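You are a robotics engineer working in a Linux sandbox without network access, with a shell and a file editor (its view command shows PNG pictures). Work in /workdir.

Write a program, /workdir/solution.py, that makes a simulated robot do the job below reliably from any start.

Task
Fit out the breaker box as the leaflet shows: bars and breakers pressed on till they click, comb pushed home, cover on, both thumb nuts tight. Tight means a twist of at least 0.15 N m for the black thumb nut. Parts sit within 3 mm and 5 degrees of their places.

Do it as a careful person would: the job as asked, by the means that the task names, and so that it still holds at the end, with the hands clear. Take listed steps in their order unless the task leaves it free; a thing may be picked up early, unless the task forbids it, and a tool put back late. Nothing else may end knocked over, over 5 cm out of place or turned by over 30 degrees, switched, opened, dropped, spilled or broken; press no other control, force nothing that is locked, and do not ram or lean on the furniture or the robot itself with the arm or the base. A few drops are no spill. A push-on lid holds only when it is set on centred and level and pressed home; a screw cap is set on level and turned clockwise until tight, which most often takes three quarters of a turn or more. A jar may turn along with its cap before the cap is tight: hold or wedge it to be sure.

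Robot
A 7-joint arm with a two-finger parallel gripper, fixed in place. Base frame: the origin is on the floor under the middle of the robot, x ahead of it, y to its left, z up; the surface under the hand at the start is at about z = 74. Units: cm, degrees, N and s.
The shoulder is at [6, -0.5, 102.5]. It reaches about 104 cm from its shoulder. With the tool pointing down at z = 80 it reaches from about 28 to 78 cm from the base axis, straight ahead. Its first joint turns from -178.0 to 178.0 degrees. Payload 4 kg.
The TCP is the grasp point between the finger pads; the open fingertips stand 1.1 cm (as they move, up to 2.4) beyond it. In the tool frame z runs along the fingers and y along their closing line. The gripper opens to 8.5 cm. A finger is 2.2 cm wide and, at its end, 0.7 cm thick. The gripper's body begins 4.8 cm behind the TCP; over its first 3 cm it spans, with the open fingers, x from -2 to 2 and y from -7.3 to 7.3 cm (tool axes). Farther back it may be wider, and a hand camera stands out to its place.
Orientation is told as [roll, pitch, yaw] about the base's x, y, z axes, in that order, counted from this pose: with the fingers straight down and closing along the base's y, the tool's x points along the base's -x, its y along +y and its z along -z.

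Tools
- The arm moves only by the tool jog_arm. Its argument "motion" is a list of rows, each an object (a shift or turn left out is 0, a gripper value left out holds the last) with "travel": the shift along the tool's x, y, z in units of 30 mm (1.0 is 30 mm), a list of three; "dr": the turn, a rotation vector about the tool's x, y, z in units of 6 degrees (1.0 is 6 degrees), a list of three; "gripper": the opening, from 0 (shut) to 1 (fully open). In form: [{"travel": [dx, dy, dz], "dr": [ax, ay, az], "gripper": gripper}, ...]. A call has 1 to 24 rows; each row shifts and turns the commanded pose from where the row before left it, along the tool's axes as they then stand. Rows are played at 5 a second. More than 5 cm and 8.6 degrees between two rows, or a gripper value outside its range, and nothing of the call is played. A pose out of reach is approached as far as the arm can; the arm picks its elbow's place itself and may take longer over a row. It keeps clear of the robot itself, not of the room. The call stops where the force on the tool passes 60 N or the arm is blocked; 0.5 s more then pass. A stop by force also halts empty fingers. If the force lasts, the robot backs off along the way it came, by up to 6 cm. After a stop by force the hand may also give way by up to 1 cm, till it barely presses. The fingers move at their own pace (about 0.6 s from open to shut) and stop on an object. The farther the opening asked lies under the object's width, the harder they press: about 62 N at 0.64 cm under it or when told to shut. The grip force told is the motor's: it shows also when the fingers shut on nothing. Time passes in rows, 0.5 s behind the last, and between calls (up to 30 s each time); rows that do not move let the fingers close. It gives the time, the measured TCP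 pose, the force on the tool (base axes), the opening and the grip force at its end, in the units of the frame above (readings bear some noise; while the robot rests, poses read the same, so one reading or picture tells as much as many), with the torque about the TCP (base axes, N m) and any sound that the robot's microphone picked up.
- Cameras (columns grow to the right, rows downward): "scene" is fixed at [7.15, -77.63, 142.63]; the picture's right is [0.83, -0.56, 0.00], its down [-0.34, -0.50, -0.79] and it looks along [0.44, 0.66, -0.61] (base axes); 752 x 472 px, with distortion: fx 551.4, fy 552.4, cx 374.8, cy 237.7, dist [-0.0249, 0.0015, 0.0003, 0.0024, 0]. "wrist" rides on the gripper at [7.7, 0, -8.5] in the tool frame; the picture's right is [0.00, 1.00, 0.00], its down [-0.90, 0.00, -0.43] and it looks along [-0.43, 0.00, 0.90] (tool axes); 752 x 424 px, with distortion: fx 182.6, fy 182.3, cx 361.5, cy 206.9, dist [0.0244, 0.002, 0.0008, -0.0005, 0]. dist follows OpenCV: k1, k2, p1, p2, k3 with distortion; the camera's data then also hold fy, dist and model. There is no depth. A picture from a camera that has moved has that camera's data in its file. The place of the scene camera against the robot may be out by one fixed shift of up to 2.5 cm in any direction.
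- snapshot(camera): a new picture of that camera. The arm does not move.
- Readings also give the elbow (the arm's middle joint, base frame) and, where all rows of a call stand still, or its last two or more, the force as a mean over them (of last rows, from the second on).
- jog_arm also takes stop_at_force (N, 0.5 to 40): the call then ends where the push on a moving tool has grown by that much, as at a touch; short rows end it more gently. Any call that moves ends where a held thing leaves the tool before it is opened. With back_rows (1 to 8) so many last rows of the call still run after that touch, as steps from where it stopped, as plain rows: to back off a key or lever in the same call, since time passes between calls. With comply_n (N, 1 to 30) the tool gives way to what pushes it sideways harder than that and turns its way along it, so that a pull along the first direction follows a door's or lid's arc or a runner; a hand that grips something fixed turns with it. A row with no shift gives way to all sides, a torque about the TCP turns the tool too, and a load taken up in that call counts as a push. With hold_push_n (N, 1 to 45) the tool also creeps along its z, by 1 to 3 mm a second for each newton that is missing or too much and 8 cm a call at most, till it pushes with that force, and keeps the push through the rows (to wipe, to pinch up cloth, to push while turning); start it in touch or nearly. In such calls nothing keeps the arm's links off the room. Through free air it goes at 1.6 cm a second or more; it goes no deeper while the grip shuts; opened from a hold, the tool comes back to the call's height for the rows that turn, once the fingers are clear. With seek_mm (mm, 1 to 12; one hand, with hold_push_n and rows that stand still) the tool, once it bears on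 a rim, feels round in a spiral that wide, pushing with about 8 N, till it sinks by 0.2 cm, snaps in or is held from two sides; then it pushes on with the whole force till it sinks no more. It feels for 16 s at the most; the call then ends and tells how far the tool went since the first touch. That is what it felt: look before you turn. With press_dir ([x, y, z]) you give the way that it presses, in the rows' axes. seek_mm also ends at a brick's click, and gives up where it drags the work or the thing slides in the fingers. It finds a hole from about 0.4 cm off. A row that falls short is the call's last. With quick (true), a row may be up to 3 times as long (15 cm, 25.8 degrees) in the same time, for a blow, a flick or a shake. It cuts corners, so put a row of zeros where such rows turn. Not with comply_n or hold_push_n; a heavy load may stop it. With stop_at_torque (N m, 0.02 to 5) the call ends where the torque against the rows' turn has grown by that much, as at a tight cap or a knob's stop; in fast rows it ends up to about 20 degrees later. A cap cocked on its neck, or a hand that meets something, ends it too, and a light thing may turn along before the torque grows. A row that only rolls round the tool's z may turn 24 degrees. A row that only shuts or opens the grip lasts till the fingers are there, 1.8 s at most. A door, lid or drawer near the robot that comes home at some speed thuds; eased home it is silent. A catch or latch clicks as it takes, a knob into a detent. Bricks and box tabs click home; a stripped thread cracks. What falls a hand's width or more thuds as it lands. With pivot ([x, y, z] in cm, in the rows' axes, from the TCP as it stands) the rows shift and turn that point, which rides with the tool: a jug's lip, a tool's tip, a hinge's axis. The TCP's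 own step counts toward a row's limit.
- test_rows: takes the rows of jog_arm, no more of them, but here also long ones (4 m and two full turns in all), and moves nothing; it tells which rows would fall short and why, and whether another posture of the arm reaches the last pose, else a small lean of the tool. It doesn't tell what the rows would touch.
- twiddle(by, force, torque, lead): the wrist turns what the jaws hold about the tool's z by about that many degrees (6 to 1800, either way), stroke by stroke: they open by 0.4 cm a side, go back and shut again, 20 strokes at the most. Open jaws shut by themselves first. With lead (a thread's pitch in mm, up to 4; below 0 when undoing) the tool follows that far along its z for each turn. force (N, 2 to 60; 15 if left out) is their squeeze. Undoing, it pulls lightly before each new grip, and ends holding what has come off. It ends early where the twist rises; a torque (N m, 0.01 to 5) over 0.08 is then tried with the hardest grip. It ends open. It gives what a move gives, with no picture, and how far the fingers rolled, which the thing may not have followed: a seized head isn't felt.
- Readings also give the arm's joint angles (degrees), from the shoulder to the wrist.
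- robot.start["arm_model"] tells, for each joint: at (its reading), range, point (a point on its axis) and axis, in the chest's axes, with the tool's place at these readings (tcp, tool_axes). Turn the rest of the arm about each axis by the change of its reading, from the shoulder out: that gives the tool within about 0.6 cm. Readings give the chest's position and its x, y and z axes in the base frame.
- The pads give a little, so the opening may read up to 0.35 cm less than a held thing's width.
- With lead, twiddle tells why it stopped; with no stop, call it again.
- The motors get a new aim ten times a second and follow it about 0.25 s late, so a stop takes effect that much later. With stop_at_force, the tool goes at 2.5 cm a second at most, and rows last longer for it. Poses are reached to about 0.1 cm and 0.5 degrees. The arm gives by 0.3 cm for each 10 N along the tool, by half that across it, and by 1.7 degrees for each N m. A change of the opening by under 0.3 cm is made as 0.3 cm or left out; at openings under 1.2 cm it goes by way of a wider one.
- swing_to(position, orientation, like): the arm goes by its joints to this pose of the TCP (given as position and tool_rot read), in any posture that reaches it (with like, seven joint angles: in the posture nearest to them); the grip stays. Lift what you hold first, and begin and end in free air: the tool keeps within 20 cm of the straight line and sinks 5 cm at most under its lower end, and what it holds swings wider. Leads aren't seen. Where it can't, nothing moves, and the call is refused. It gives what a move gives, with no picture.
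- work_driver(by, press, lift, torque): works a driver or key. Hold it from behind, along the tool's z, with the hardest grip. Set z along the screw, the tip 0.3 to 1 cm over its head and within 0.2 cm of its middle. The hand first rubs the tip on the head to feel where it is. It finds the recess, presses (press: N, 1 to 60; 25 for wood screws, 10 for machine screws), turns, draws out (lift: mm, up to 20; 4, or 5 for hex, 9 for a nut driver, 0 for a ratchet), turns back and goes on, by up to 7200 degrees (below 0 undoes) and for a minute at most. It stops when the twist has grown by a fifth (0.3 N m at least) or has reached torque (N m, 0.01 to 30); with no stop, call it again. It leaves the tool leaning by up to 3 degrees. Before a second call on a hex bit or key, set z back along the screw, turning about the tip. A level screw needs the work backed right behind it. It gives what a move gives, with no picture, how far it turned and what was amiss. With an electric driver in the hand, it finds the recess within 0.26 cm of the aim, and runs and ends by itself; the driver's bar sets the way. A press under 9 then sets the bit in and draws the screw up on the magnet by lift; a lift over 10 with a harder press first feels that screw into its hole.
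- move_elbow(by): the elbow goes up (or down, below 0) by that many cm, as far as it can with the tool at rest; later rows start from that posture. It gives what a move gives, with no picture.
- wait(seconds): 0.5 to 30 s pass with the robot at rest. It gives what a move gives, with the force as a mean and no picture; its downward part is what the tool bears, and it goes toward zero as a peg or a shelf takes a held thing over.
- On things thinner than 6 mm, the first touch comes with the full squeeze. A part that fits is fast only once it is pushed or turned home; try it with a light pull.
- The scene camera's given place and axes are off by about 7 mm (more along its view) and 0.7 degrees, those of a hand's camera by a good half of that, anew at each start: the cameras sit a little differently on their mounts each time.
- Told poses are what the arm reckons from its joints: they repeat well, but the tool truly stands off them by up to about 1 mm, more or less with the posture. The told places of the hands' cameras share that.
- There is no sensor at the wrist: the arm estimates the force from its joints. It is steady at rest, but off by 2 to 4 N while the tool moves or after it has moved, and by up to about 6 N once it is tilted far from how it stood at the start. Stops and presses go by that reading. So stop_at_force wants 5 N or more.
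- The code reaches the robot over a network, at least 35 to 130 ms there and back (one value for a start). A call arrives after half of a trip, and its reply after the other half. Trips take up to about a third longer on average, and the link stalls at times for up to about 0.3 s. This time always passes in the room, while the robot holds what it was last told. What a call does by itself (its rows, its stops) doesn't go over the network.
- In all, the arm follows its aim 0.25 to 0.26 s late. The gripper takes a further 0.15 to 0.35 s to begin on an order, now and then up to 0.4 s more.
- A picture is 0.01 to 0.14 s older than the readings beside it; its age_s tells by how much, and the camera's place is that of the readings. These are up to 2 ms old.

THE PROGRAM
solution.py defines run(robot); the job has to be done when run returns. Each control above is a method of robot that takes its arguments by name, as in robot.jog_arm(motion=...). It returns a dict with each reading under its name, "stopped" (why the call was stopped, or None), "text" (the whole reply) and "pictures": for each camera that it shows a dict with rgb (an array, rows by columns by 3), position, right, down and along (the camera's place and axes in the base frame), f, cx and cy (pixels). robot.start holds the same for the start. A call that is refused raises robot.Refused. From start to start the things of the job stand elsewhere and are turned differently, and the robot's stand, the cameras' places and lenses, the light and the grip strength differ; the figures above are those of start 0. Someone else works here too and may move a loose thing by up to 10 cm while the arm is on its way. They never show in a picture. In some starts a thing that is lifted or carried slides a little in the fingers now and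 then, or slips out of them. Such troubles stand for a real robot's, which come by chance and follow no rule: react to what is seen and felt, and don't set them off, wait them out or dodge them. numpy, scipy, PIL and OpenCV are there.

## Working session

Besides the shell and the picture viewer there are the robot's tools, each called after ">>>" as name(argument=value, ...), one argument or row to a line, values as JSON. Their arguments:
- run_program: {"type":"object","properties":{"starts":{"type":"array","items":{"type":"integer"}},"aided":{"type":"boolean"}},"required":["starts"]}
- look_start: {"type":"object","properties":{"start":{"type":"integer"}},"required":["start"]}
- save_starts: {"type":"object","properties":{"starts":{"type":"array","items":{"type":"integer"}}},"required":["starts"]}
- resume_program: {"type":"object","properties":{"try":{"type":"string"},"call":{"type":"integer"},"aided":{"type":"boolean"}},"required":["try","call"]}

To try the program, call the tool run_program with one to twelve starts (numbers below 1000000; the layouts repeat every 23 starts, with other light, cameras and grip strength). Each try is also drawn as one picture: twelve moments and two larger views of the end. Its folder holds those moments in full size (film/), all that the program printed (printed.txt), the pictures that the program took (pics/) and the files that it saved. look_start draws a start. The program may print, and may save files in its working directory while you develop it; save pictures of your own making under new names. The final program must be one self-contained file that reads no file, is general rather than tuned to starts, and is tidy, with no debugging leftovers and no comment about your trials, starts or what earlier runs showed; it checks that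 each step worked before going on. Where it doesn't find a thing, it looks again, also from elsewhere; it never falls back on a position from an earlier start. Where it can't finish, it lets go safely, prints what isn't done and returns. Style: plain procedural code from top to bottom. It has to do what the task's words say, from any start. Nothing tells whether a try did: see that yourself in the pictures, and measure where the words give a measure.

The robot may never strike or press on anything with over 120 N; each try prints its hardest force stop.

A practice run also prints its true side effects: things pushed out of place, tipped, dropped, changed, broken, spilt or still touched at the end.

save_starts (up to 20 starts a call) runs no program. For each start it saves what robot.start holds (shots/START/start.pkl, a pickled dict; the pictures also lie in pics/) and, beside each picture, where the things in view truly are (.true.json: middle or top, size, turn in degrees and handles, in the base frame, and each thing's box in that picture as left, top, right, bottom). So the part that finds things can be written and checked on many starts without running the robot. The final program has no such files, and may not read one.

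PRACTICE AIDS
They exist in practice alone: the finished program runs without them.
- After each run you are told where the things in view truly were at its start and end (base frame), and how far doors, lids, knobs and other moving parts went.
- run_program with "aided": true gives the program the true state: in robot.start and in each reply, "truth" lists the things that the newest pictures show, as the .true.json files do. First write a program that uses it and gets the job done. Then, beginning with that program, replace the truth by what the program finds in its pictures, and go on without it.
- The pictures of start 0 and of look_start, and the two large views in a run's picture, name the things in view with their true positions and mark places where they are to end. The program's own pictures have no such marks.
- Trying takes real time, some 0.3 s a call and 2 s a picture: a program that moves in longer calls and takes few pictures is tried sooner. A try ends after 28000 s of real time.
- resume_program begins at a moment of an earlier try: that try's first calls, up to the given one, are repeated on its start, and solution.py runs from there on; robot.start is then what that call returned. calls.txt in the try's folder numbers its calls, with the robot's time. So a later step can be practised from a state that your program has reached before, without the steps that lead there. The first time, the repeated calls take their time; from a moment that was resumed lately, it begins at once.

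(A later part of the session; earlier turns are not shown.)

View /workdir/v/a.png

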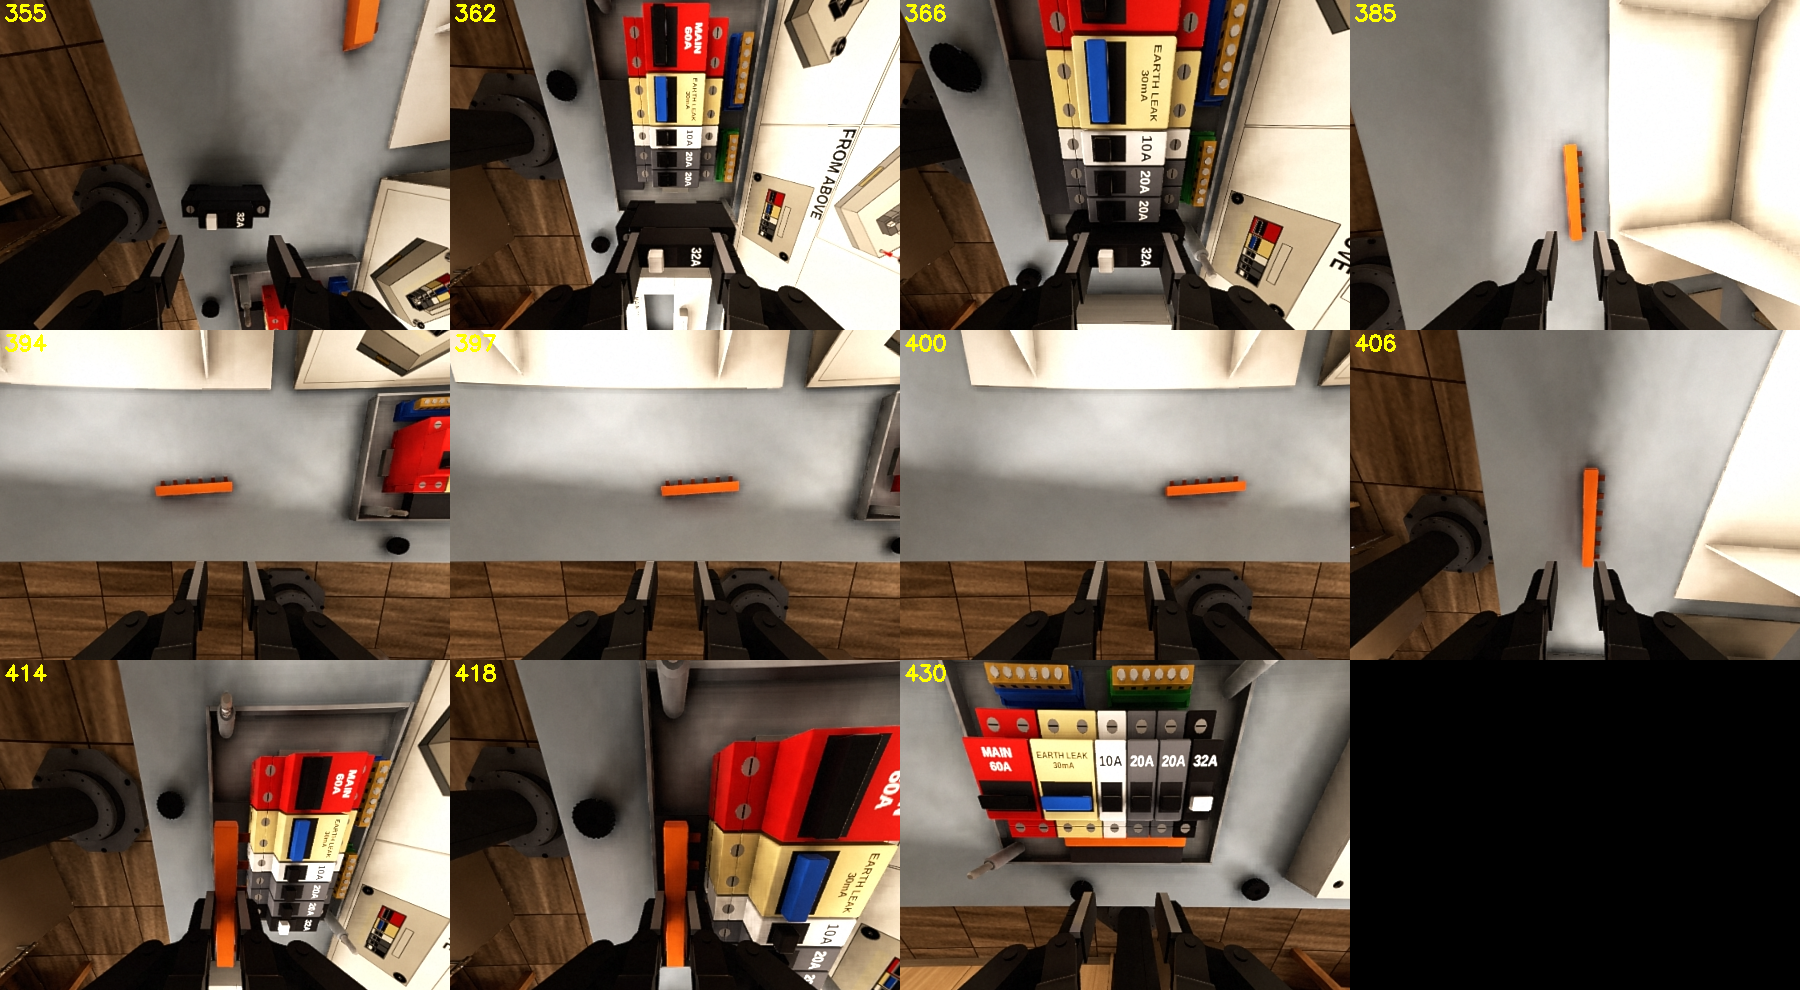

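```bash
cd /workdir; cat src/10_geom.py src/40_arm.py src/50_look.py
```

```text
"""Fits out the breaker box as its leaflet shows.

Lengths are in cm, angles in degrees; a pose is a 4 x 4 matrix. Things are found by fitting
models made of blocks and cylinders to the pictures of the hand camera.
"""
import cv2
import numpy as np
from scipy.spatial.transform import Rotation

X, Y, Z = np.eye(3)
TABLE_Z = 74.0
TRAVEL_Z = TABLE_Z + 9.3                    # above everything that stands on the table
SAFE_DEPTH = 12                             # things are carried this far in from the table's edge
DOWN = np.diag([-1.0, 1.0, -1.0])           # the tool's axes at roll, pitch and yaw 0
CAMERA = np.array([7.7, 0.0, -8.5])         # the hand camera in the tool's frame
CELL = 0.3                                  # grid of the search for things
FINE_CELL = 0.15                            # the same for fallen things
ON_TABLE = (3, 3, 0.003, 0.01, 0.01, 15)    # how far a fit may shift and turn a resting thing
FALLEN = (3, 3, 2, 20, 20, 20)              # the same for one that lies on other things
FIRM_IN_HAND = (0.3, 0.1, 0.005, 0.2, 0.2, 0.3)     # the same, in the tool's axes, for a held thing
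LOOSE_IN_HAND = (0.5, 0.1, 0.5, 1, 5, 1)            # and for one that has slid in the fingers

# The leaflet's steps: each part with its place in the frame of the box's base.
SEATS = {'blue bar': (-4.5, 6.2, 1.2), 'green bar': (3.5, 6.2, 1.2),
         'main switch': (-5.55, 0, 0.8), 'earth leakage unit': (-1.85, 0, 0.8),
         'white breaker': (0.925, 0, 0.8), 'first grey breaker': (2.775, 0, 0.8),
         'second grey breaker': (4.625, 0, 0.8), 'black breaker': (6.475, 0, 0.8),
         'comb': (1.85, -4.64, 2.0), 'cover': (0, 0, 1.8),
         'first nut': (-9.7, -6.4, 5.8), 'second nut': (9.7, 6.4, 5.8)}
EASIEST_FIRST = ('base', 'cover', 'comb', 'main switch', 'earth leakage unit', 'blue bar', 'green bar', 'first nut',
                 'second nut', 'white breaker', 'black breaker', 'first grey breaker', 'second grey breaker')

world = {}                                  # the robot's last readings and all that is known; see start_up


class Setback(Exception):
    """A step went wrong and may be tried again."""


class Stuck(Exception):
    """The job can't go on."""


# ---------------------------------------------------------------- poses

def turn(axis, degrees):
    return Rotation.from_rotvec(np.radians(degrees) * np.asarray(axis, float)).as_matrix()


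def frame(position=(0, 0, 0), rotation=np.eye(3)):
    pose = np.eye(4)
    pose[:3, :3], pose[:3, 3] = rotation, position
    return pose


def inverse(pose):
    return frame(-pose[:3, :3].T @ pose[:3, 3], pose[:3, :3].T)


def apply(pose, points):
    return np.asarray(points, float) @ pose[:3, :3].T + pose[:3, 3]


def shifted(pose, by):
    return frame(pose[:3, 3] + by, pose[:3, :3])


def nudge(six):
    """The pose of a shift and a rotation vector in degrees."""
    return frame(six[:3], Rotation.from_rotvec(six[3:], degrees=True).as_matrix())


def twist(rotation):
    return Rotation.from_matrix(rotation).as_rotvec(degrees=True)


def apart(a, b):
    """Distance and angle between two poses."""
    return np.linalg.norm(a[:3, 3] - b[:3, 3]), np.linalg.norm(twist(a[:3, :3].T @ b[:3, :3]))


def alike(a, b, distance, degrees):
    return np.all(np.array(apart(a, b)) <= (distance, degrees))


def heading(vector):
    return np.degrees(np.arctan2(vector[..., 1], vector[..., 0]))


def wrap(degrees):
    return (degrees + 180) % 360 - 180


def unit(vectors):
    return vectors / np.maximum(np.linalg.norm(vectors, axis=-1, keepdims=True), 1e-9)



# ---------------------------------------------------------------- the arm

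def take_readings(reply):
    rotation = Rotation.from_euler('xyz', reply['tool_rot'], degrees=True).as_matrix()
    world['tcp'] = frame(reply['position'], rotation @ DOWN)
    world['force'] = np.array(reply['force'], float)
    world['width'] = reply['grip_width']
    world['joints'] = np.array(reply['joint angles'], float)
    world['sounds'] += str(reply.get('heard', ''))
    if world['held']:
        world['poses'][world['held']] = world['tcp'] @ world['in hand']


def rows_through(start, poses, step, angle):
    """The rows of a motion from start through the poses, none longer than the step and the angle."""
    rows = []
    for pose in poses:
        distance, degrees = apart(start, pose)
        count = int(max(1, np.ceil(distance / step), np.ceil(degrees / angle)))
        shift, rotation = (pose[:3, 3] - start[:3, 3]) / count, start[:3, :3]
        spin = twist(rotation.T @ pose[:3, :3]) / count
        for _ in range(count):
            rows.append({'travel': (rotation.T @ shift / 3).tolist(), 'dr': (spin / 6).tolist()})
            rotation = rotation @ Rotation.from_rotvec(spin, degrees=True).as_matrix()
        start = pose
    return rows


def move(poses, step=4.9, **options):
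    """Moves the tool through the poses; returns why it ended early, or nothing."""
    rows = rows_through(world['aim'], poses, step, 8.4)
    for first in range(0, len(rows), 24):
        reply = world['robot'].jog_arm(motion=rows[first:first + 24], **options)
        take_readings(reply)
        reason = reply['stopped'] or next((key for key in reply if 'out of reach' in key), '')
        if reason:
            world['aim'] = world['tcp']
        if world['held'] and abs(world['width'] - world['held width']) > 0.6:
            world['aim'] = world['tcp']
            world['lost'].append(world['held'])
            set_fingers(world['held width'] + 0.7)
            raise Setback('it slipped out of the fingers')
        if reason:
            return reason
    world['aim'] = poses[-1]
    if np.linalg.norm(world['force']) < 5:
        error = inverse(world['aim']) @ world['tcp']
        world['aim'] = world['aim'] @ nudge(0.3 * np.r_[error[:3, 3], twist(error[:3, :3])])
    return ''


def set_fingers(width):
    world['held'] = None
    take_readings(world['robot'].jog_arm(motion=[{'gripper': float(np.clip(width / 8.5, 0, 1))}]))


def way_out(tool):
    """The shift that lifts the tool by 1 cm with its fingers sliding along what lies between them."""
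    way = Z - tool[:3, 1] * tool[2, 1]
    return way / way[2]


def lower(pose, force=7, way=Z):
    """Goes down to a pose, slowly at the end, or to a touch; returns how far above the pose it stopped."""
    for _ in range(2):
        height = world['aim'][2, 3] - pose[2, 3]
        stages = [shifted(pose, level * way) for level in (2.4, 1.2, 0.9, 0.6, 0.3) if level < height]
        move(stages + [pose], stop_at_force=force)
        if world['tcp'][2, 3] < pose[2, 3] + 1.3:
            break
    return world['tcp'][2, 3] - pose[2, 3]


def tool_pose(position, roll=0.0, lean=(0, 0, 0)):
    """The tool, pointing down but for its lean; at roll 0 its camera is on the side away from the robot."""
    flat = turn(Z, heading(position) + 180 + roll) @ DOWN
    return frame(position, Rotation.from_rotvec(lean, degrees=True).as_matrix() @ flat)


def roll_of(poses):
    """The roll, in the sense of tool_pose, of the tool's poses."""
    side, axis = poses[..., :3, 0], poses[..., :3, 2]
    return wrap(heading(side + axis * side[..., 2:] / (1.000001 - axis[..., 2:])) - heading(poses[..., :3, 3]))


def tilt_of(poses):
    """How far the tool's poses lean from straight down."""
    return np.degrees(np.arccos(np.clip(-poses[..., 2, 2], -1, 1)))


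def spare_reach(poses):
    """How far, in cm, poses stay inside the arm's stretch, fold and wrist bend."""
    upper, fore, hand = world['links']
    axis = poses[..., :3, 2]
    wrist = poses[..., :3, 3] - hand * axis
    line = wrist - world['shoulder'][2] * Z - world['shoulder'][0] * unit(wrist * [1, 1, 0])
    distance = np.linalg.norm(line, axis=-1)
    along = unit(line)
    cosine = np.clip((distance ** 2 + fore ** 2 - upper ** 2) / (2 * distance * fore), -1, 1)[..., None]
    forearm = along * cosine - unit(Z - along * along[..., 2:]) * np.sqrt(1 - cosine ** 2)
    bend = np.degrees(np.arccos(np.clip((forearm * axis).sum(-1), -1, 1)))
    return np.minimum(np.minimum(upper + fore - distance, distance - 26), (112 - bend) / 3)


def stand_gap(points):
    """How far points are in front of the leaflet stands, which lean back from their foot line."""
    rise = points[..., 2] - TABLE_Z
    lean = np.where(np.abs(points[..., 1] - world['middle stand']) < 17, 0.577 * rise, np.minimum(0.2 + 0.4 * rise, 4))
    return world['foot'] + lean + 99 * (rise > 29) - points[..., 0]


def bulk():
    """Points of the hand and of what it holds, in the tool's frame."""
    points = surface(hand_solids(world['width']), 3)
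    if world['held']:
        points = np.vstack([points, apply(world['in hand'], corners(SOLIDS[world['held']]).reshape(-1, 3))])
    return points


def above(pose, points):
    """The pose, raised till points that ride with it are above all things."""
    return shifted(pose, max(0, TRAVEL_Z - apply(pose, points)[:, 2].min()) * Z)


def in_the_clear(pose, points):
    """The pose, moved up and toward the robot till it is clear of the things and the stands and well within reach."""
    pose = above(pose, points)
    pose = shifted(pose, min(0, stand_gap(apply(pose, points)).min() - 2) * X)
    outward = unit(pose[:3, 3] * [1, 1, 0])
    tries = np.array([shifted(pose, -step * outward) for step in np.r_[0:25:0.5, 0:-20:-0.5]])
    return tries[np.minimum(spare_reach(tries), 2.5).argmax()]


def route(start, roll, target, points, count=0):
    """Poses that lead from start, which has the given roll, to target without rolling past the wrist's limit."""
    ends = [np.r_[pose[:3, 3], spin, unit(np.cross(-Z, pose[:3, 2])) * tilt_of(pose)]
            for pose, spin in ((start, roll), (target, roll_of(target)))]
    change = ends[1] - ends[0]
    count = count or int(max(np.linalg.norm(change[:3]) / 4.2, np.linalg.norm(change[3:]) / 7)) + 1
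    between = ends[0] + np.outer(np.arange(1, count) / count, change)
    if world['held'] and count > 3:
        between[:, 0] = np.maximum(between[:, 0], world['front'] + SAFE_DEPTH)
    return [in_the_clear(tool_pose(state[:3], state[3], state[4:]), points) for state in between] + [target]


def present_roll():
    """The tool's roll, counted past a half turn where the wrist is wound so far."""
    roll = roll_of(world['aim'])
    return roll if abs(roll) < 135 else roll + 360 * round((world['joints'][4] + world['joints'][6] - roll) / 360)


def rise():
    pose = above(world['aim'], bulk())
    if pose[2, 3] > world['aim'][2, 3] + 0.3:
        move([pose], step=2)


def unwind():
    """Goes high up and swings to a posture with the elbow up and all joints far from their ends."""
    x, y, z = world['aim'][:3, 3]
    move([shifted(world['aim'], [min(0, 50 - x), 0, max(0, TABLE_Z + 28 - z)])])
    position = np.array([46, np.clip(y, -30, 30), TABLE_Z + 32])
    yaw = float(heading(position))
    take_readings(world['robot'].swing_to(position=position.tolist(), orientation=[0, 0, wrap(yaw + 180)],
                                          like=[yaw, 20, 0, 80, 0, 80, 0]))
    world['aim'] = world['tcp']


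def travel(target):
    """Goes up, and then over the things to a pose that is itself above them."""
    for _ in range(2):
        rise()
        if not move(route(world['aim'], present_roll(), target, bulk())) or apart(world['tcp'], target)[0] < 1:
            return
        rise()
        unwind()
    raise Setback('the arm was stopped on its way')


def within_reach(*poses):
    """Whether the arm can go from where it is down to each of the poses in turn."""
    points, start, roll, path = bulk(), world['aim'], present_roll(), []
    for pose in poses:
        hover = above(pose, points)
        path += route(start, roll, hover, points, 9) + [pose, hover]
        start, roll = hover, roll_of(hover)
    rows = rows_through(world['aim'], path[:-1], 200, 170)
    return 'would fall short' not in world['robot'].test_rows(motion=rows)


# ---------------------------------------------------------------- looking

def take_view():
    take_readings(world['robot'].wait(seconds=0.5))
    return make_view(world['robot'].snapshot(camera='wrist')['pictures']['wrist'])


def view_from(x, y, height, yaw=180, lean=0):
    """A view with the camera about this high over x, y."""
    rotation = turn(Y, -lean) @ turn(Z, yaw) @ DOWN
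    travel(in_the_clear(frame([x, y, TABLE_Z + height] - rotation @ CAMERA, rotation), bulk()))
    view = take_view()
    if world['held']:
        mask_out(view, SOLIDS[world['held']], world['poses'][world['held']])
    return view


def scan(ys, height):
    """Views along the strip of table in front of the stands."""
    ys = sorted(ys, reverse=bool(world['tcp'][1, 3] > np.mean(ys)))
    return [view_from(world['foot'] - 14, y, height, lean=13) for y in ys]


def identify(views, low, high, least, last):
    """Takes each lost thing that the views show with at least the given belief between y = low and high.

    A thing that has a last pose may have fallen from there.
    """
    for name in [name for name in EASIEST_FIRST if name in world['lost']]:
        quality, pose = find(name, views, np.array([world['front'], low]), np.array([world['foot'], high]))
        if name in last and name != 'base':
            there = middle_of(name, last[name])[1]
            for y in [there] + [y for y in np.arange(low + 16, high - 15, 16) if abs(y - there) > 8 and quality < 0.6]:
                fallen = find_fallen(name, views, shifted(last[name], (y - there) * Y))
                if fallen[0] > max(quality + 0.06 * ('nut' not in name), least + 0.08):
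                    quality, pose = fallen
        if quality >= least and name == 'comb' and name in last and pose[2, 2] > 0.7:
            # Upside down it looks the same, so where it has tumbled it is taken to be so and rolled by way of its back.
            tumbled = last[name][2, 3] > pose[2, 3] + 2.5 and apart(last[name], pose)[1] > 50
            if tumbled or last[name][2, 2] < -0.5:
                pose = pose @ UPSIDE_DOWN
        if quality >= least:
            world['poses'][name] = pose
            world['lost'].remove(name)


def search():
    """Finds the lost things: near where they were, and then all along the table from several places.

    One that doesn't show and isn't needed yet keeps its last place till its turn comes.
    """
    last = {name: world['poses'].pop(name) for name in world['lost'] if name in world['poses']}
    if last:
        places = [middle_of(name, pose)[1] for name, pose in last.items()]
        low, high = min(places), max(places)
        identify(scan(np.linspace(low - 8, high + 8, 3 + int((high - low) / 12)), 29), low - 15, high + 15, 0.4, last)
    for first, height, least in ((-44, 29, 0.4), (-51, 25, 0.37), (-48, 33, 0.31)):
        if world['lost']:
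            identify(scan(np.arange(first, 58, 15.5), height), -64, 64, least, last)
    for name in [name for name in last if name in world['lost'] and name != world['part']]:
        world['poses'][name] = last[name]
        world['lost'].remove(name)
    if world['lost']:
        raise Stuck('not found: ' + ', '.join(world['lost']))


def calibrate(high, close):
    """Finds how the camera truly sits on the hand, from views of the base; True if they then all agree."""
    results = []
    for shift in sorted(np.mgrid[-1:2, -1:2, 0:1].reshape(3, -1).T, key=np.linalg.norm):
        world['mount'] = frame(0.8 * shift)
        poses = fit(world['poses'], high, (8, 4, 2))
        for reaches in ((12, 8, 4), (6, 3, 2, 2)):
            poses = fit(poses, high + close, reaches, calibrate=True)
        results.append((min(support('base', poses['base'], [view])[0] for view in close), world['mount'], poses))
        if results[-1][0] > 0.7:
            break
    agreement, world['mount'], world['poses'] = max(results, key=lambda result: result[0])
    return agreement > 0.55


def survey():
    """Finds the table's free strip, the base, the camera's place and all the parts."""
    unwind()
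    for _ in range(3):
        high = [view_from(59, y, 44, lean=15) for y in sorted((-30, 0, 30), reverse=bool(world['tcp'][1, 3] > 0))]
        world['front'], world['foot'] = find_strip(high)
        for view in high:
            balance(view)
        world.update({'poses': {}, 'lost': ['base']})
        identify(high, -50, 50, 0.28, {})
        search()
        x, world['middle stand'] = world['poses']['base'][:2, 3]
        close = [view_from(min(x, world['foot'] - 13), world['middle stand'], height, yaw)
                 for yaw, height in ((90, 31), (90, 21), (270, 21), (270, 31))]
        if calibrate(high, close):
            break
    world['lost'] = list(SEATS)
    search()


def look(*names):
    """Refines the poses of the held thing, the named ones and those nearby.

    Returns False if one was not where it had been; it has then been searched for.
    """
    view, poses, held = take_view(), world['poses'], world['held']
    if held:
        poses[held] = refine(held, poses[held], [view], 0 if 'nut' in held else 0.78)[0]
        world['in hand'] = inverse(world['tcp']) @ poses[held]
    for name, pose in list(poses.items()):
        if name != held and (name in names or np.hypot(*(pose - world['tcp'])[:2, 3]) < 18):
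            enough = 0.45 if name not in names else 0.55 if name == 'base' else 0.7
            fitted, quality, edges = refine(name, pose, [view], enough)
            least = (0.42 if name in names else 0.25 * (edges > 60)) * 0.6 ** world['doubts'].get(name, 0)
            if quality < least:
                world['lost'].append(name)
                world['doubts'][name] = world['doubts'].get(name, 0) + 1
            elif name in names or quality > 0.6 and edges > 60:
                poses[name] = fitted
    if not world['lost']:
        return True
    search()
    return False
```

```bash
cd /workdir; cat src/34_find.py src/60_plan.py
```

```text
# ---------------------------------------------------------------- finding things

def tones(colours):
    """Colours on a scale where differences in brightness and in hue count about alike."""
    logs = np.log(colours + 0.15)
    return np.stack([logs.mean(-1), 1.5 * (logs[..., 0] - logs[..., 1]), 1.5 * (logs[..., 2] - logs[..., 1])], -1)


def table_grid(low, high, cell=CELL):
    """Points on the table between two corners."""
    xs, ys = np.arange(low[0], high[0], cell), np.arange(low[1], high[1], cell)
    return np.stack(np.meshgrid(xs, ys, [TABLE_Z], indexing='ij'), -1)[:, :, 0]


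def top_view(views, grid):
    """The tones at a grid of points, each mostly from the pictures that look straightest down on it."""
    total, weights = 1e-16 * np.ones(3), 1e-16
    for view in views:
        pixels, rays = project(view, grid), eye(view) - grid
        weight = (sample(view['free'], pixels) * rays[..., 2] ** 4 / (rays ** 2).sum(-1) ** 4)[..., None]
        total, weights = total + weight * sample(view['image'], pixels), weights + weight
    return tones(total / weights).astype(np.float32)


def from_above(name, pose, points):
    """The points moved up or down onto a thing or the table, and the paints there."""
    origin = np.array([0, 0, TABLE_Z + 1e4])
    depth, owner, paint, _ = cast(origin, points * [1, 1, 0] - 1e4 * Z, [(SOLIDS[name], pose)])
    return np.c_[points[:, :2], TABLE_Z + np.round(1e4 * (1 - np.where(owner == 0, depth, 1)), 1)], paint


def template(name, rotation):
    """A resting thing from above: points with their tones, and pairs of points across edges with their contrasts."""
    pose = resting(name, rotation)
    wanted = tones(PAINTS * np.where(np.arange(len(PAINTS)) == TABLE, 0.75, 1)[:, None]).astype(np.float32)
    draw = np.random.default_rng(0)
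    half = apply(pose, corners(SOLIDS[name]).reshape(-1, 3))[:, :2].max(0) + 0.9
    points, paint = from_above(name, pose, table_grid(-half, half).reshape(-1, 3))
    if name != 'base':
        points[paint == TABLE, 2] = np.percentile(points[paint != TABLE, 2], 70, method='nearest')
    share = np.bincount(paint)[paint] ** -0.3
    shaded = ('grey' in name or 'black' in name) and rotation[2, 2] > 0.9   # hardly stands out from its own shadow
    share *= (paint != TABLE) | (not shaded)
    chosen = draw.choice(len(points), 120, p=share / share.sum())
    edge, ways = outline(SOLIDS[name], np.zeros(3), 0.2)
    edge, across = apply(pose, edge), np.cross(ways @ rotation.T, Z)
    (one, first), (other, second) = (from_above(name, pose, edge + s * across) for s in (0.3, -0.3))
    one[:, 2] = other[:, 2] = np.maximum(one[:, 2], other[:, 2])
    contrast = wanted[first] - wanted[second]
    plain = (np.abs(one[:, 2] - edge[:, 2]) < 0.1) & (np.linalg.norm(contrast, axis=1) > 0.2)
    plain &= (first != TABLE) & (second != TABLE) | (not shaded)
    pairs = draw.choice(np.flatnonzero(plain), 100)
    return np.vstack([points[chosen], one[pairs], other[pairs]]), wanted[paint[chosen]], unit(contrast[pairs])


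def resemblance(seen, wanted):
    """1 where rows of tones equal those wanted but for their brightness, 0 for bare table."""
    light = seen[..., 0].mean(-1), wanted[:, 0].mean()
    count = len(wanted)
    both = seen.reshape(seen.shape[:-2] + (-1,)) @ wanted.ravel() - count * light[0] * light[1]
    power = np.einsum('...ij,...ij', seen, seen) + (wanted ** 2).sum() - count * (light[0] ** 2 + light[1] ** 2)
    return 2 * both / power - 0.4 * np.maximum(np.abs(light[0] - light[1]) - 0.25, 0)


def candidates(name, rest, views, low, high):
    """Poses between low and high where the colours suit a thing that rests this way, with scores, the best first."""
    radius = np.linalg.norm(np.ptp(corners(SOLIDS[name]), axis=(0, 1))) / 2
    rim, stride = int((radius + 2) / CELL), 3 if radius > 9 else 2
    cells = table_grid(low - rim * CELL, high + rim * CELL)
    columns = cells.shape[1]
    spots = np.arange(cells.size // 3).reshape(cells.shape[:2])[rim:-rim:stride, rim:-rim:stride].ravel()
    cells = cells.reshape(-1, 3)
    taken = height_maps(name)[0][map_cells(cells)] > TABLE_Z + 0.5
    box = apply(resting(name, rest), corners(SOLIDS[name]).reshape(-1, 3))
    footprint = np.mgrid[-1:2, -1:2, 0:1].reshape(3, -1).T * (box.max(0) - 0.6)
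    points, wanted, contrast = template(name, rest)
    levels, layer = np.unique(points[:, 2], return_inverse=True)
    maps = np.concatenate([top_view(views, cells + (z - TABLE_Z) * Z) for z in levels])
    around = (np.arange(-1, 2)[:, None] * columns + np.arange(-1, 2)).ravel()
    found = []
    for yaw in range(0, 1 if 'nut' in name else 360, 5 if radius > 9 else 10):
        offsets, under = (np.round(where @ turn(Z, yaw).T / CELL).astype(int) @ [columns, 1, 0]
                          for where in (points, footprint))
        offsets += layer * len(cells)
        free = spots[~taken[spots[:, None] + under].any(1)]
        if not len(free):
            continue
        rough = resemblance(maps.take(free[:, None] + offsets[:40], 0), wanted[:40])
        best = np.unique(free[np.argsort(rough)[-90:], None] + around)
        area, one, other = np.split(maps.take(best[:, None] + offsets, 0), (len(wanted), -len(contrast)), 1)
        steps = np.einsum('nij,ij->ni', one - other, contrast)
        scores = 0.4 * resemblance(area, wanted) + 0.6 * (steps / (np.abs(steps) + 0.12)).mean(1)
        found += [(scores[k], yaw, cells[best[k], :2]) for k in np.argsort(scores)[-200:]]
    distinct = []
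    for score, yaw, spot in sorted(found, key=lambda entry: -entry[0])[:4000]:
        if len(distinct) < 8 and all(np.hypot(*(spot - other[2])) > 0.15 * radius + 0.5
                                     or abs(wrap(yaw - other[1])) > 25 for other in distinct):
            distinct.append((score, yaw, spot))
    return [(score, resting(name, turn(Z, yaw) @ rest, *spot)) for score, yaw, spot in distinct]


def nearest_views(views, point, count):
    """The views that show a point from nearest."""
    distances = [np.linalg.norm(eye(view) - point) + 99 * (1 - sample(view['free'], project(view, point)))
                 for view in views]
    return [views[k] for k in np.argsort(distances)[:count]]


def right_way_round(name, pose, views):
    """The pose or its half turn: whichever has the lever, the teeth or the label where the views show it."""
    if name == 'base' or 'bar' in name or 'nut' in name:
        return pose
    on_back = name == 'comb' and pose[2, 1] > 0.7
    both = [pose, pose @ (UPSIDE_DOWN if on_back else frame(rotation=turn(Z, 180)))]
    if pose[2, 2] < 0.9 and not on_back:
        return max(both, key=lambda pose: support(name, pose, views)[0])
    solids = SOLIDS[name]
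    marks = solids[1:2] if name == 'cover' else solids[1:] if name == 'comb' else solids[7:8]
    spread = np.mgrid[0.15:0.9:0.1, 0.15:0.9:0.1, 1:2].reshape(3, -1).T[:, None]
    points = (marks[:, 0:6:2] + spread * (marks[:, 1:6:2] - marks[:, 0:6:2])).reshape(-1, 3)
    behind = TABLE if name == 'comb' and not on_back else int(solids[0, 6])
    contrast = tones(PAINTS[int(marks[0, 6])]) - tones(PAINTS[behind])
    return max(both, key=lambda pose: top_view(views, apply(pose, points)).mean(0) @ contrast)


def colour_evidence(name, pose, views):
    """From 1 to -1: whether the views show a thing's colours at a pose, or those of what would be behind it."""
    points, votes = apply(pose, surface(SOLIDS[name], 0.45)), [[0.0]]
    points += 0.1 * (middle_of(name, pose) - points)
    for view in views:
        pixels, rays = project(view, points), points - eye(view)
        _, owner, paint, _ = cast(eye(view), rays, [(SOLIDS[name], pose)] + bodies_but(name))
        behind = cast(eye(view), rays, bodies_but(name))[2]
        seen = tones(sample(view['image'], pixels))
        own, other = ((((seen - tones(shade)) * [0.6, 1, 1]) ** 2).sum(1)
                      for shade in (PAINTS[paint], 0.85 * PAINTS[behind]))
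        votes.append(((other - own) / (other + own + 0.05))[(owner == 0) & (sample(view['free'], pixels) > 0.99)])
    return np.concatenate(votes).mean()


def belief(name, pose, views):
    """A thing's support by edges, cut down where the colours speak against it."""
    return np.mean(edge_shares(name, pose, views)[:2]) * np.clip(1 + 1.5 * colour_evidence(name, pose, views), 0, 1)


def find(name, views, low, high):
    """Searches the views for a thing on the table between low and high; returns its support and its pose."""
    results = []
    for kind, rest in enumerate(RESTS[name]):
        for rank, (score, pose) in enumerate(candidates(name, rest, views, low, high)):
            score -= 0.22 * (kind > (0 if name == 'comb' or 'breaker' in name else 1 if 'bar' in name else 2))
            if results and max(result[0] for result in results) > score + (0.5 if rank else 0.85):
                break
            near = nearest_views(views, pose[:3, 3], 3)
            pose = fit({name: pose}, near, (5, 3, 2))[name]
            results.append((score + support(name, pose, near)[0], pose))
    if not results:
        return 0.0, None
    pose = max(results, key=lambda result: result[0])[1]
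    near = nearest_views(views, pose[:3, 3], 3)
    pose = refine(name, pose, near, 0.65)[0]
    pose = fit({name: right_way_round(name, pose, near[:2])}, near, (2, 2))[name]
    return belief(name, pose, near), pose


def find_strip(views):
    """The x of the table's front edge and of the foot of the leaflet stands."""
    grid = table_grid((28, -55), (95, 55))
    seen = top_view(views, grid)
    shown = sum(sample(view['free'], project(view, grid)) for view in views) > 0
    step = (seen[3:] - seen[:-3]) * (shown[3:] & shown[:-3])[..., None]
    warmer = step[..., 1] - step[..., 2]
    xs = grid[:-3, 0, 0] + 1.5 * CELL
    front = xs[np.clip(step[..., 0] - warmer, -0.6, 0.6).mean(1).argmax()]
    foot = np.clip(step[..., 0] + warmer, -0.2, 0.2).mean(1) * (np.abs(xs - front - 25) < 7)
    return front, xs[np.argmax(foot > 0.75 * foot.max())]


# ---------------------------------------------------------------- planning grasps

def grip_faces(name):
    """Where the pads may hold a thing: closing axis, box, leans about that axis, shifts along x and handicap."""
    slight, steep = [0, 15, -15, 25, -25], [35, 40, 45, 50, 55]
    if 'bar' in name:
        all_round = [quarter + lean for quarter in (0, 90, 180, 270) for lean in slight + steep]
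        flanks = [side + lean for side in (0, 180) for lean in slight + [40, -40]]
        return [(1, block(-2.8, 2.8, -0.7, 0.7, 0.55, 1.4), slight, [0], 0),
                (0, block(-2.8, 2.8, -0.7, 0.7, 0, 1.4), all_round, [0], 0),
                (2, block(-2.8, 2.8, -0.7, 0.7, 0, 2.2), flanks, [0], 0),
                (1, block(-2.8, 2.8, -0.7, 0.7, 0.3, 1.4), [180, 160, 200, 140, 220], [0, 1.7, -1.7], 8),
                (2, block(-2.8, 2.8, -0.4, 0.4, 0, 2.2), flanks, [1.7, -1.7], 8)]
    if 'nut' in name:
        return [(1, block(-1.24, 1.24, -1.24, 1.24, 0.1, 1.4), slight, [0], 0),
                (1, block(-1.4, 1.4, -1.24, 1.24, 0, 1.5), [45, 55, 90, 135, 180, -45, -55, -90, -135], [0], 8)]
    if name == 'comb':
        return [(1, block(-5.5, 5.5, -0.64, 0.64, 0.55, 1.6), slight, [0, 2.5, -2.5], 0),
                (1, block(-5.5, 5.5, -0.64, 0.64, 0.55, 1.6), slight + [40, -40], [4.3, -4.3], 12),
                (1, block(-5.5, 5.5, -0.64, 0.64, 0, 0.6), [180, 160, 200], [0, 2.5, -2.5, 4.3, -4.3], 8),
                (2, block(-5.5, 5.5, -0.6, 0.6, 0, 1.6), [0, 20, -20, 180, 160, 200], [0, 2.5, -2.5, 4.3, -4.3], 8)]
    if name == 'cover':
        return [(1, block(-4.45, 4.45, 3.15, 4.55, 4.3, 5.5), slight + [8, -8], [0, 1.5, -1.5, 3, -3], 0)]
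    if name == 'base':
        return [(1, block(-8.2, 8.2, -1.75, 1.75, 0.8, 1.4), slight, [0], 0)]
    half, fan = MODELS[name][0, 1], np.arange(-105, 106, 15)
    sideways = [side * lean for side in (1, -1) for lean in steep + [65, 75, 90]]
    return [(1, block(-half, half, -2.25, 2.25, 4.5, 6.4), slight + sideways, [0.35 * (half < 1)], 0),
            (0, block(-half, half, -2.25, 2.25, 4.9, 6.4), slight, [0], 0),
            (1, block(-0.45, 0.45, -2.25, 2.25, 4.5, 6.4), [60, 75, 90, 105, -60, -75, -90, -105], [0], 12),
            (0, block(-half, half, -4, 4, 0, 4.5), np.arange(0, 360, 22.5), [0], 12),
            (2, block(-0.45, 0.45, 2.4, 4.6, 0, 4.5), fan, [0], 12),
            (2, block(-0.45, 0.45, -4.6, -2.4, 0, 4.5), fan + 180, [0], 12)]


def grasps(name):
    """The tool's poses in a thing's frame, each with the width held and the costs of taking and mounting it so."""
    found = []
    for axis, box, leans, shifts, handicap in grip_faces(name):
        low, high, closing = np.array(box[0:6:2]), np.array(box[1:6:2]), np.eye(3)[axis]
        width = high[axis] - low[axis]
        for lean in leans:
            way = turn(closing, lean) @ (-Y if axis == 2 else -Z)
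            side = np.sign(way) * (np.abs(way) > 0.5) * (high - low < 4)
            if axis == 1 and abs(lean) < 120:
                side[2] = -1
            margin = 0.15 if abs(lean) < 30 else 0.22
            tip = (low + high) / 2 + side * ((high - low) / 2 - margin - 1.1 * np.sqrt(np.abs(1 - way ** 2)))
            for shift in shifts:
                mounting = 0.3 * abs(lean) + abs(shift) if name in ('comb', 'cover') else 0 if lean == 0 else np.inf
                mounting += np.inf if handicap or axis != 1 else 0
                position = tip + shift * X * (side[0] == 0) - fingertip(width) * way
                for sign in (1, -1):
                    tool = frame(position, np.column_stack([np.cross(sign * closing, way), sign * closing, way]))
                    hold = {'width': width, 'handicap': handicap, 'mounting': mounting}
                    found += [dict(hold, tool=frame(rotation=turn(Z, spin)) @ tool)
                              for spin in range(0, 180 if 'nut' in name else 1, 30)]
    return found


def makeshift(name, holds, maps):
    """Those of the grasps, moved back or aside, that have room while both pads still get a fair hold on the thing."""
    pad, found = np.mgrid[-1:1.1:0.25, 0:1, -2.6:0:0.25].reshape(3, -1).T, []
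    for hold in holds:
        for aside, back in np.mgrid[-0.7:1:0.7, 0:1.3:0.55].reshape(2, -1).T:
            tool = hold['tool'] @ frame((aside, 0, -back))
            tips = tool @ frame(fingertip(hold['width']) * Z)
            inside, outside = ([within(MODELS[name], apply(tips, pad + side * half * Y)).sum()
                                for side in (1, -1)] for half in hold['width'] / 2 + np.array([-0.15, 0.15]))
            if min(inside) >= 12 and not any(outside):
                found.append(dict(hold, tool=tool, mounting=np.inf, handicap=hold['handicap'] + 6 + 150 / min(inside)))
    tools = np.array([hold['tool'] for hold in found]).reshape(1, -1, 4, 4)
    costs = hold_costs(world['poses'][name] @ tools, found, maps)[0]
    return [hold for hold, cost in zip(found, costs) if cost < np.inf]


def roll_touches():
    """Like grasps: the tool's poses with the open fingertips, between the teeth, on the edge of a toppled comb."""
    found = []
    for lying, lean, point, edge, degrees in COMB_ROLLS:
        _, ahead, up = turn(X, lying + lean)
        for sign in (1, -1):
            tool = frame(point + 1.1 * ahead + fingertip(2.9) * up, np.column_stack([sign * ahead, sign * X, -up]))
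            found.append({'tool': tool, 'width': 1.7, 'handicap': 0, 'mounting': 0,
                          'roll': (lying, point, edge, degrees)})
    return found


def askew(hold, pose, degrees):
    """The grasp of a thing at a pose, picked up with the hand tipped so that one finger is lower than the other."""
    tip = fingertip(hold['width'])
    room = apply(pose @ hold['tool'], [(-1.1, 0, tip), (1.1, 0, tip)])[:, 2].min() - TABLE_Z - 0.1
    tool = hold['tool'] @ frame(min(0, max(room, 0) - (hold['width'] / 2 + 1.3) * np.sin(np.radians(abs(degrees)))) * Z)
    return dict(hold, tool=tool, pick=tool @ frame(tip * Z, turn(X, degrees)) @ frame(-tip * Z))


def map_cells(points):
    """The rows and columns of points in the height maps."""
    return (np.clip(10 * points[..., 0], 0, 1199).astype(np.int32),
            np.clip(10 * points[..., 1] + 900, 0, 1799).astype(np.int32))


def height_maps(*ignored):
    """The heights of the table and the things in cells of 1 mm, the things widened by a narrow and a wide margin."""
    heights = np.full((1200, 1800), TABLE_Z, np.float32)
    heights[:int(10 * world['front']) + 5] -= 4
    boxes = [box for solids, pose in bodies_but(*ignored) for box in apply(pose, corners(solids))]
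    for box in sorted(boxes, key=lambda box: box[:, 2].max()):
        cv2.fillConvexPoly(heights, cv2.convexHull(np.column_stack(map_cells(box)[::-1])), box[:, 2].max())
    return [cv2.dilate(heights, np.ones((size, size))) for size in (3, 11)]


def hold_costs(tools, holds, maps, lift=TRAVEL_Z - TABLE_Z, collision=np.inf, leeway=0):
    """How awkward it is to come down into tool poses, of which each row has one for each grasp.

    leeway: how far the hand may reach beyond the line of the stands' feet.
    """
    tilt, roll, rolling = tilt_of(tools), np.abs(roll_of(tools)), np.array(['roll' in hold for hold in holds])
    reach = np.minimum(spare_reach(tools), spare_reach(frame(lift * Z) @ tools)) - 3 * rolling
    slope = np.abs(tools[..., 2, 1])
    costs = tilt / 15 + np.maximum(roll - 110, 0) / 12 + 15 * (roll > 155) + 1.5 * np.maximum(4 - reach, 0)
    costs += 30 * slope * (slope > 0.3) + [hold.get('handicap', 0) for hold in holds]
    costs[(tilt > np.where(rolling, 28, 57)) | (slope > 0.72) | (reach < 0.6)] = np.inf
    for width in {hold['width'] for hold in holds}:
        shut, wide = hand_solids(width), hand_solids(min(width + 1.2, 8.5))
        fingers, body = surface(np.vstack([shut[:10], wide[:10]]), 0.75), surface(wide[10:], 1.5)
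        for k in [k for k, hold in enumerate(holds) if hold['width'] == width]:
            for stride in (13, 1):
                rows = np.flatnonzero(np.isfinite(costs[:, k]))
                turned = tools[rows, k].astype(np.float32).transpose(0, 2, 1)
                near, far = (points[::stride].astype(np.float32) @ turned[:, :3, :3] + turned[:, 3:, :3]
                             for points in (fingers, body))
                tight, loose, bulky = ((points[..., 2] - heights[map_cells(points)]).min(1, initial=9)
                                       for points, heights in ((near, maps[0]), (near, maps[1]), (far, maps[1])))
                gap = np.minimum(stand_gap(near).min(1, initial=9), stand_gap(far).min(1, initial=9))
                costs[rows, k] += np.where((tight < 0.03) | (bulky < 0.4) | (gap < 0.3 - leeway), collision, 0)
                if stride == 1:
                    costs[rows, k] += 5 * (loose < 0.03) + 3 * np.maximum(1.4 - np.minimum(bulky, gap), 0)
    return costs


def free_places(name, rests, maps):
    """A sample of the poses where the thing could rest on the table with room round it."""
    draw = np.random.default_rng(world['plans'])
    spots = np.mgrid[world['front'] + 2:world['foot']:1.5, -56:56:1.5, 0:1].reshape(3, -1).T
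    for blocked in world['blocked']:
        spots = spots[np.hypot(*(spots - blocked)[:, :2].T) > 6]
    places, room = [], (0.8, 4, 4) if name == 'comb' and len(rests) > 1 else 0.8      # a comb needs room to roll
    for rotation in [turn(Z, yaw) @ rest for rest in rests for yaw in range(0, 360, 15)]:
        box = corners(MODELS[name]).reshape(-1, 3)
        low, high = box.min(0) - room, box.max(0) + room
        pose = resting(name, rotation)
        rim = apply(pose, surface(np.array([block(*np.c_[low, high].ravel())]), 1.2))
        rim = rim[rim[:, 2] < rim[:, 2].min() + 0.1] * [1, 1, 0]
        bare = (maps[1][map_cells(spots[:, None] + rim)] == TABLE_Z).all(1)
        free = spots[bare & (spots[:, 0] + rim[:, 0].max() < world['foot'])]
        places += [shifted(pose, spot) for spot in draw.permutation(free)[:max(60 // len(rests), 20)]]
    return np.array(places).reshape(-1, 4, 4)


def edge_costs(places):
    """Places near the table's edge are worse: what slips there may fall to the floor."""
    return 0.7 * np.maximum(world['front'] + SAFE_DEPTH - places[:, 0, 3], 0)


def seats(name):
    """The thing's seat in the base's frame, in each turn that leaves it looking the same."""
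    step = 30 if 'nut' in name else 180 if 'bar' in name else 360
    return [frame(SEATS[name], turn(Z, spin)) for spin in range(0, 360, step)]


def plan(name, ignored=(), away_from=None, leeway=None):
    """The next move of a thing: a grasp, and either its seat or a place on the table to take it anew.

    With away_from, the move that puts it out of the way of that other thing. With a leeway, makeshift
    grasps are tried too. None if there is no way.
    """
    world['plans'] += 1
    pose, holds, maps = world['poses'][name], grasps(name), height_maps(name, *ignored)
    goals = np.array([world['poses']['base'] @ seat for seat in seats(name)])
    rests = RESTS[name][:1] if name in ('comb', 'cover') else RESTS[name]
    if leeway is not None:
        holds += makeshift(name, holds, maps)
    toppled = name == 'comb' and pose[2, 2] < 0.5
    if toppled:
        holds, goals, rests = [dict(hold, mounting=np.inf) for hold in holds] + roll_touches(), pose[None], RESTS[name]
    elif 'bar' not in name and pose[2, 2] < 0.7:
        rests = rests + [turn(X, 90), turn(X, 180 if 'nut' in name else -90)]
    tools = np.array([hold['tool'] for hold in holds])
    # A light thing may be taken with the fingers askew: it turns to them as they shut.
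    picks = [[askew(hold, pose, degrees) for hold in holds] for degrees in (0, 13, -13)]
    taking = pose @ np.array([[hold['pick'] for hold in row] for row in picks])
    here = hold_costs(taking, holds, maps, leeway=leeway or 0)
    here[1:] += [np.inf if name == 'cover' or toppled else 7 if hold['width'] < 2.6 else 25 for hold in holds]
    if middle_of(name, pose)[2] > TABLE_Z + 1.25:
        here[:, ['roll' in hold for hold in holds]] = np.inf
    for missed in world['missed']:
        here += [[8 * np.allclose(hold['pick'], missed, atol=0.05) for hold in row] for row in picks]
    holds, here = [picks[row][k] for k, row in enumerate(here.argmin(0))], here.min(0)
    ends = np.array([[hold['mounting'] for hold in holds]], float)
    if not toppled:
        ends = ends + hold_costs(goals[:, None] @ tools, holds, maps, TRAVEL_Z - goals[0, 2, 3], 0)
    ends -= min(ends.min(), 99)
    places, stage = np.zeros((0, 4, 4)), np.zeros((0, len(holds)))
    if away_from is not None or (here + ends).min() > 6:
        places = free_places(name, rests, maps)
        stage = 1.5 * hold_costs(places[:, None] @ tools, holds, maps) + edge_costs(places)[:, None]
    distance = np.linalg.norm(places[:, :2, 3] - pose[:2, 3], axis=1)
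    rest = np.full(len(places), np.inf)
    for _ in range(3):
        onward = np.minimum(ends.min(0), (stage + rest[:, None]).min(0, initial=np.inf))
        rest = 10 + (stage + onward).min(1)
    if away_from is not None:
        ends += np.inf
        gap = np.linalg.norm(places[:, :2, 3] - middle_of(away_from, world['poses'][away_from])[:2], axis=1)
        rest += np.where(gap < (22 if away_from == 'base' else 14), np.inf, -0.3 * np.minimum(gap, 30))
    totals = here + np.vstack([ends, stage + (rest + 0.03 * distance)[:, None]])
    targets = np.concatenate([goals, places])
    for _ in range(15):
        row, k = np.unravel_index(totals.argmin(), totals.shape)
        pick = pose @ holds[k]['pick']
        if not np.isfinite(totals[row, k]):
            break
        if not within_reach(pick):
            totals[:, k] = np.inf
        elif not within_reach(pick, targets[row] @ tools[k]):
            totals[np.abs(targets[:, :3, :3] - targets[row, :3, :3]).max((1, 2)) < 0.3, k] = np.inf
        else:
            return dict(holds[k], name=name, place=targets[row], seat=seats(name)[row] if row < len(goals) else None)
    return None


def plan_with_room(name):
    """The thing's next move or, where it is hemmed in, the move of a neighbour that makes room."""
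    move_now = plan(name)
    middle = middle_of(name, world['poses'][name])
    loose = sorted((other for other in world['poses'] if other not in (name, 'base', 'cover')),
                   key=lambda other: np.hypot(*(middle_of(other, world['poses'][other]) - middle)[:2]))
    for group in [[other] for other in loose[:3]] + [loose[:2], loose[:4], loose]:
        if not move_now and group and plan(name, ignored=group):
            move_now = next(filter(None, (plan(other, away_from=name) for other in group)), None)
    return move_now or plan(name, leeway=0) or plan(name, leeway=4)


def plan_push(name):
    """The first and the last pose of the shut fingers for pushing a thing a little way toward free room."""
    pose, maps, draw = world['poses'][name], height_maps(name), np.random.default_rng(world['plans'])
    points, middle = apply(pose, surface(MODELS[name], 0.4)), middle_of(name, pose)
    pushes, costs = [], []
    for way in [turn(Z, yaw) @ X for yaw in range(0, 360, 30)]:
        moved = points + 3 * way
        cost = 30 * np.maximum(maps[0][map_cells(moved)] - moved[:, 2], 0).mean() + draw.uniform(0, 4)
        cost += 2 * abs(moved[:, 0].mean() - (world['front'] + world['foot']) / 2) + 20 * (stand_gap(moved).min() < 0)
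        behind = middle + way * (((points - middle) @ way).min() - 1.8)
        for height in np.linspace(middle[2] - 0.3, points[:, 2].max() - 0.5, 3):
            for roll, tilt in np.mgrid[-90:91:45, 0:31:15].reshape(2, -1).T:
                start = tool_pose(np.r_[behind[:2], height], roll, -tilt * Y) @ frame(-fingertip(0) * Z)
                pushes.append((start, shifted(start, 4 * way)))
                costs.append(cost + height - middle[2])
    costs += hold_costs(np.array(pushes), [{'width': 0}] * 2, maps).sum(1)
    for row in np.argsort(costs)[:15]:
        if np.isfinite(costs[row]) and within_reach(*pushes[row]):
            return pushes[row]
    raise Stuck('no way to take the ' + name)
```

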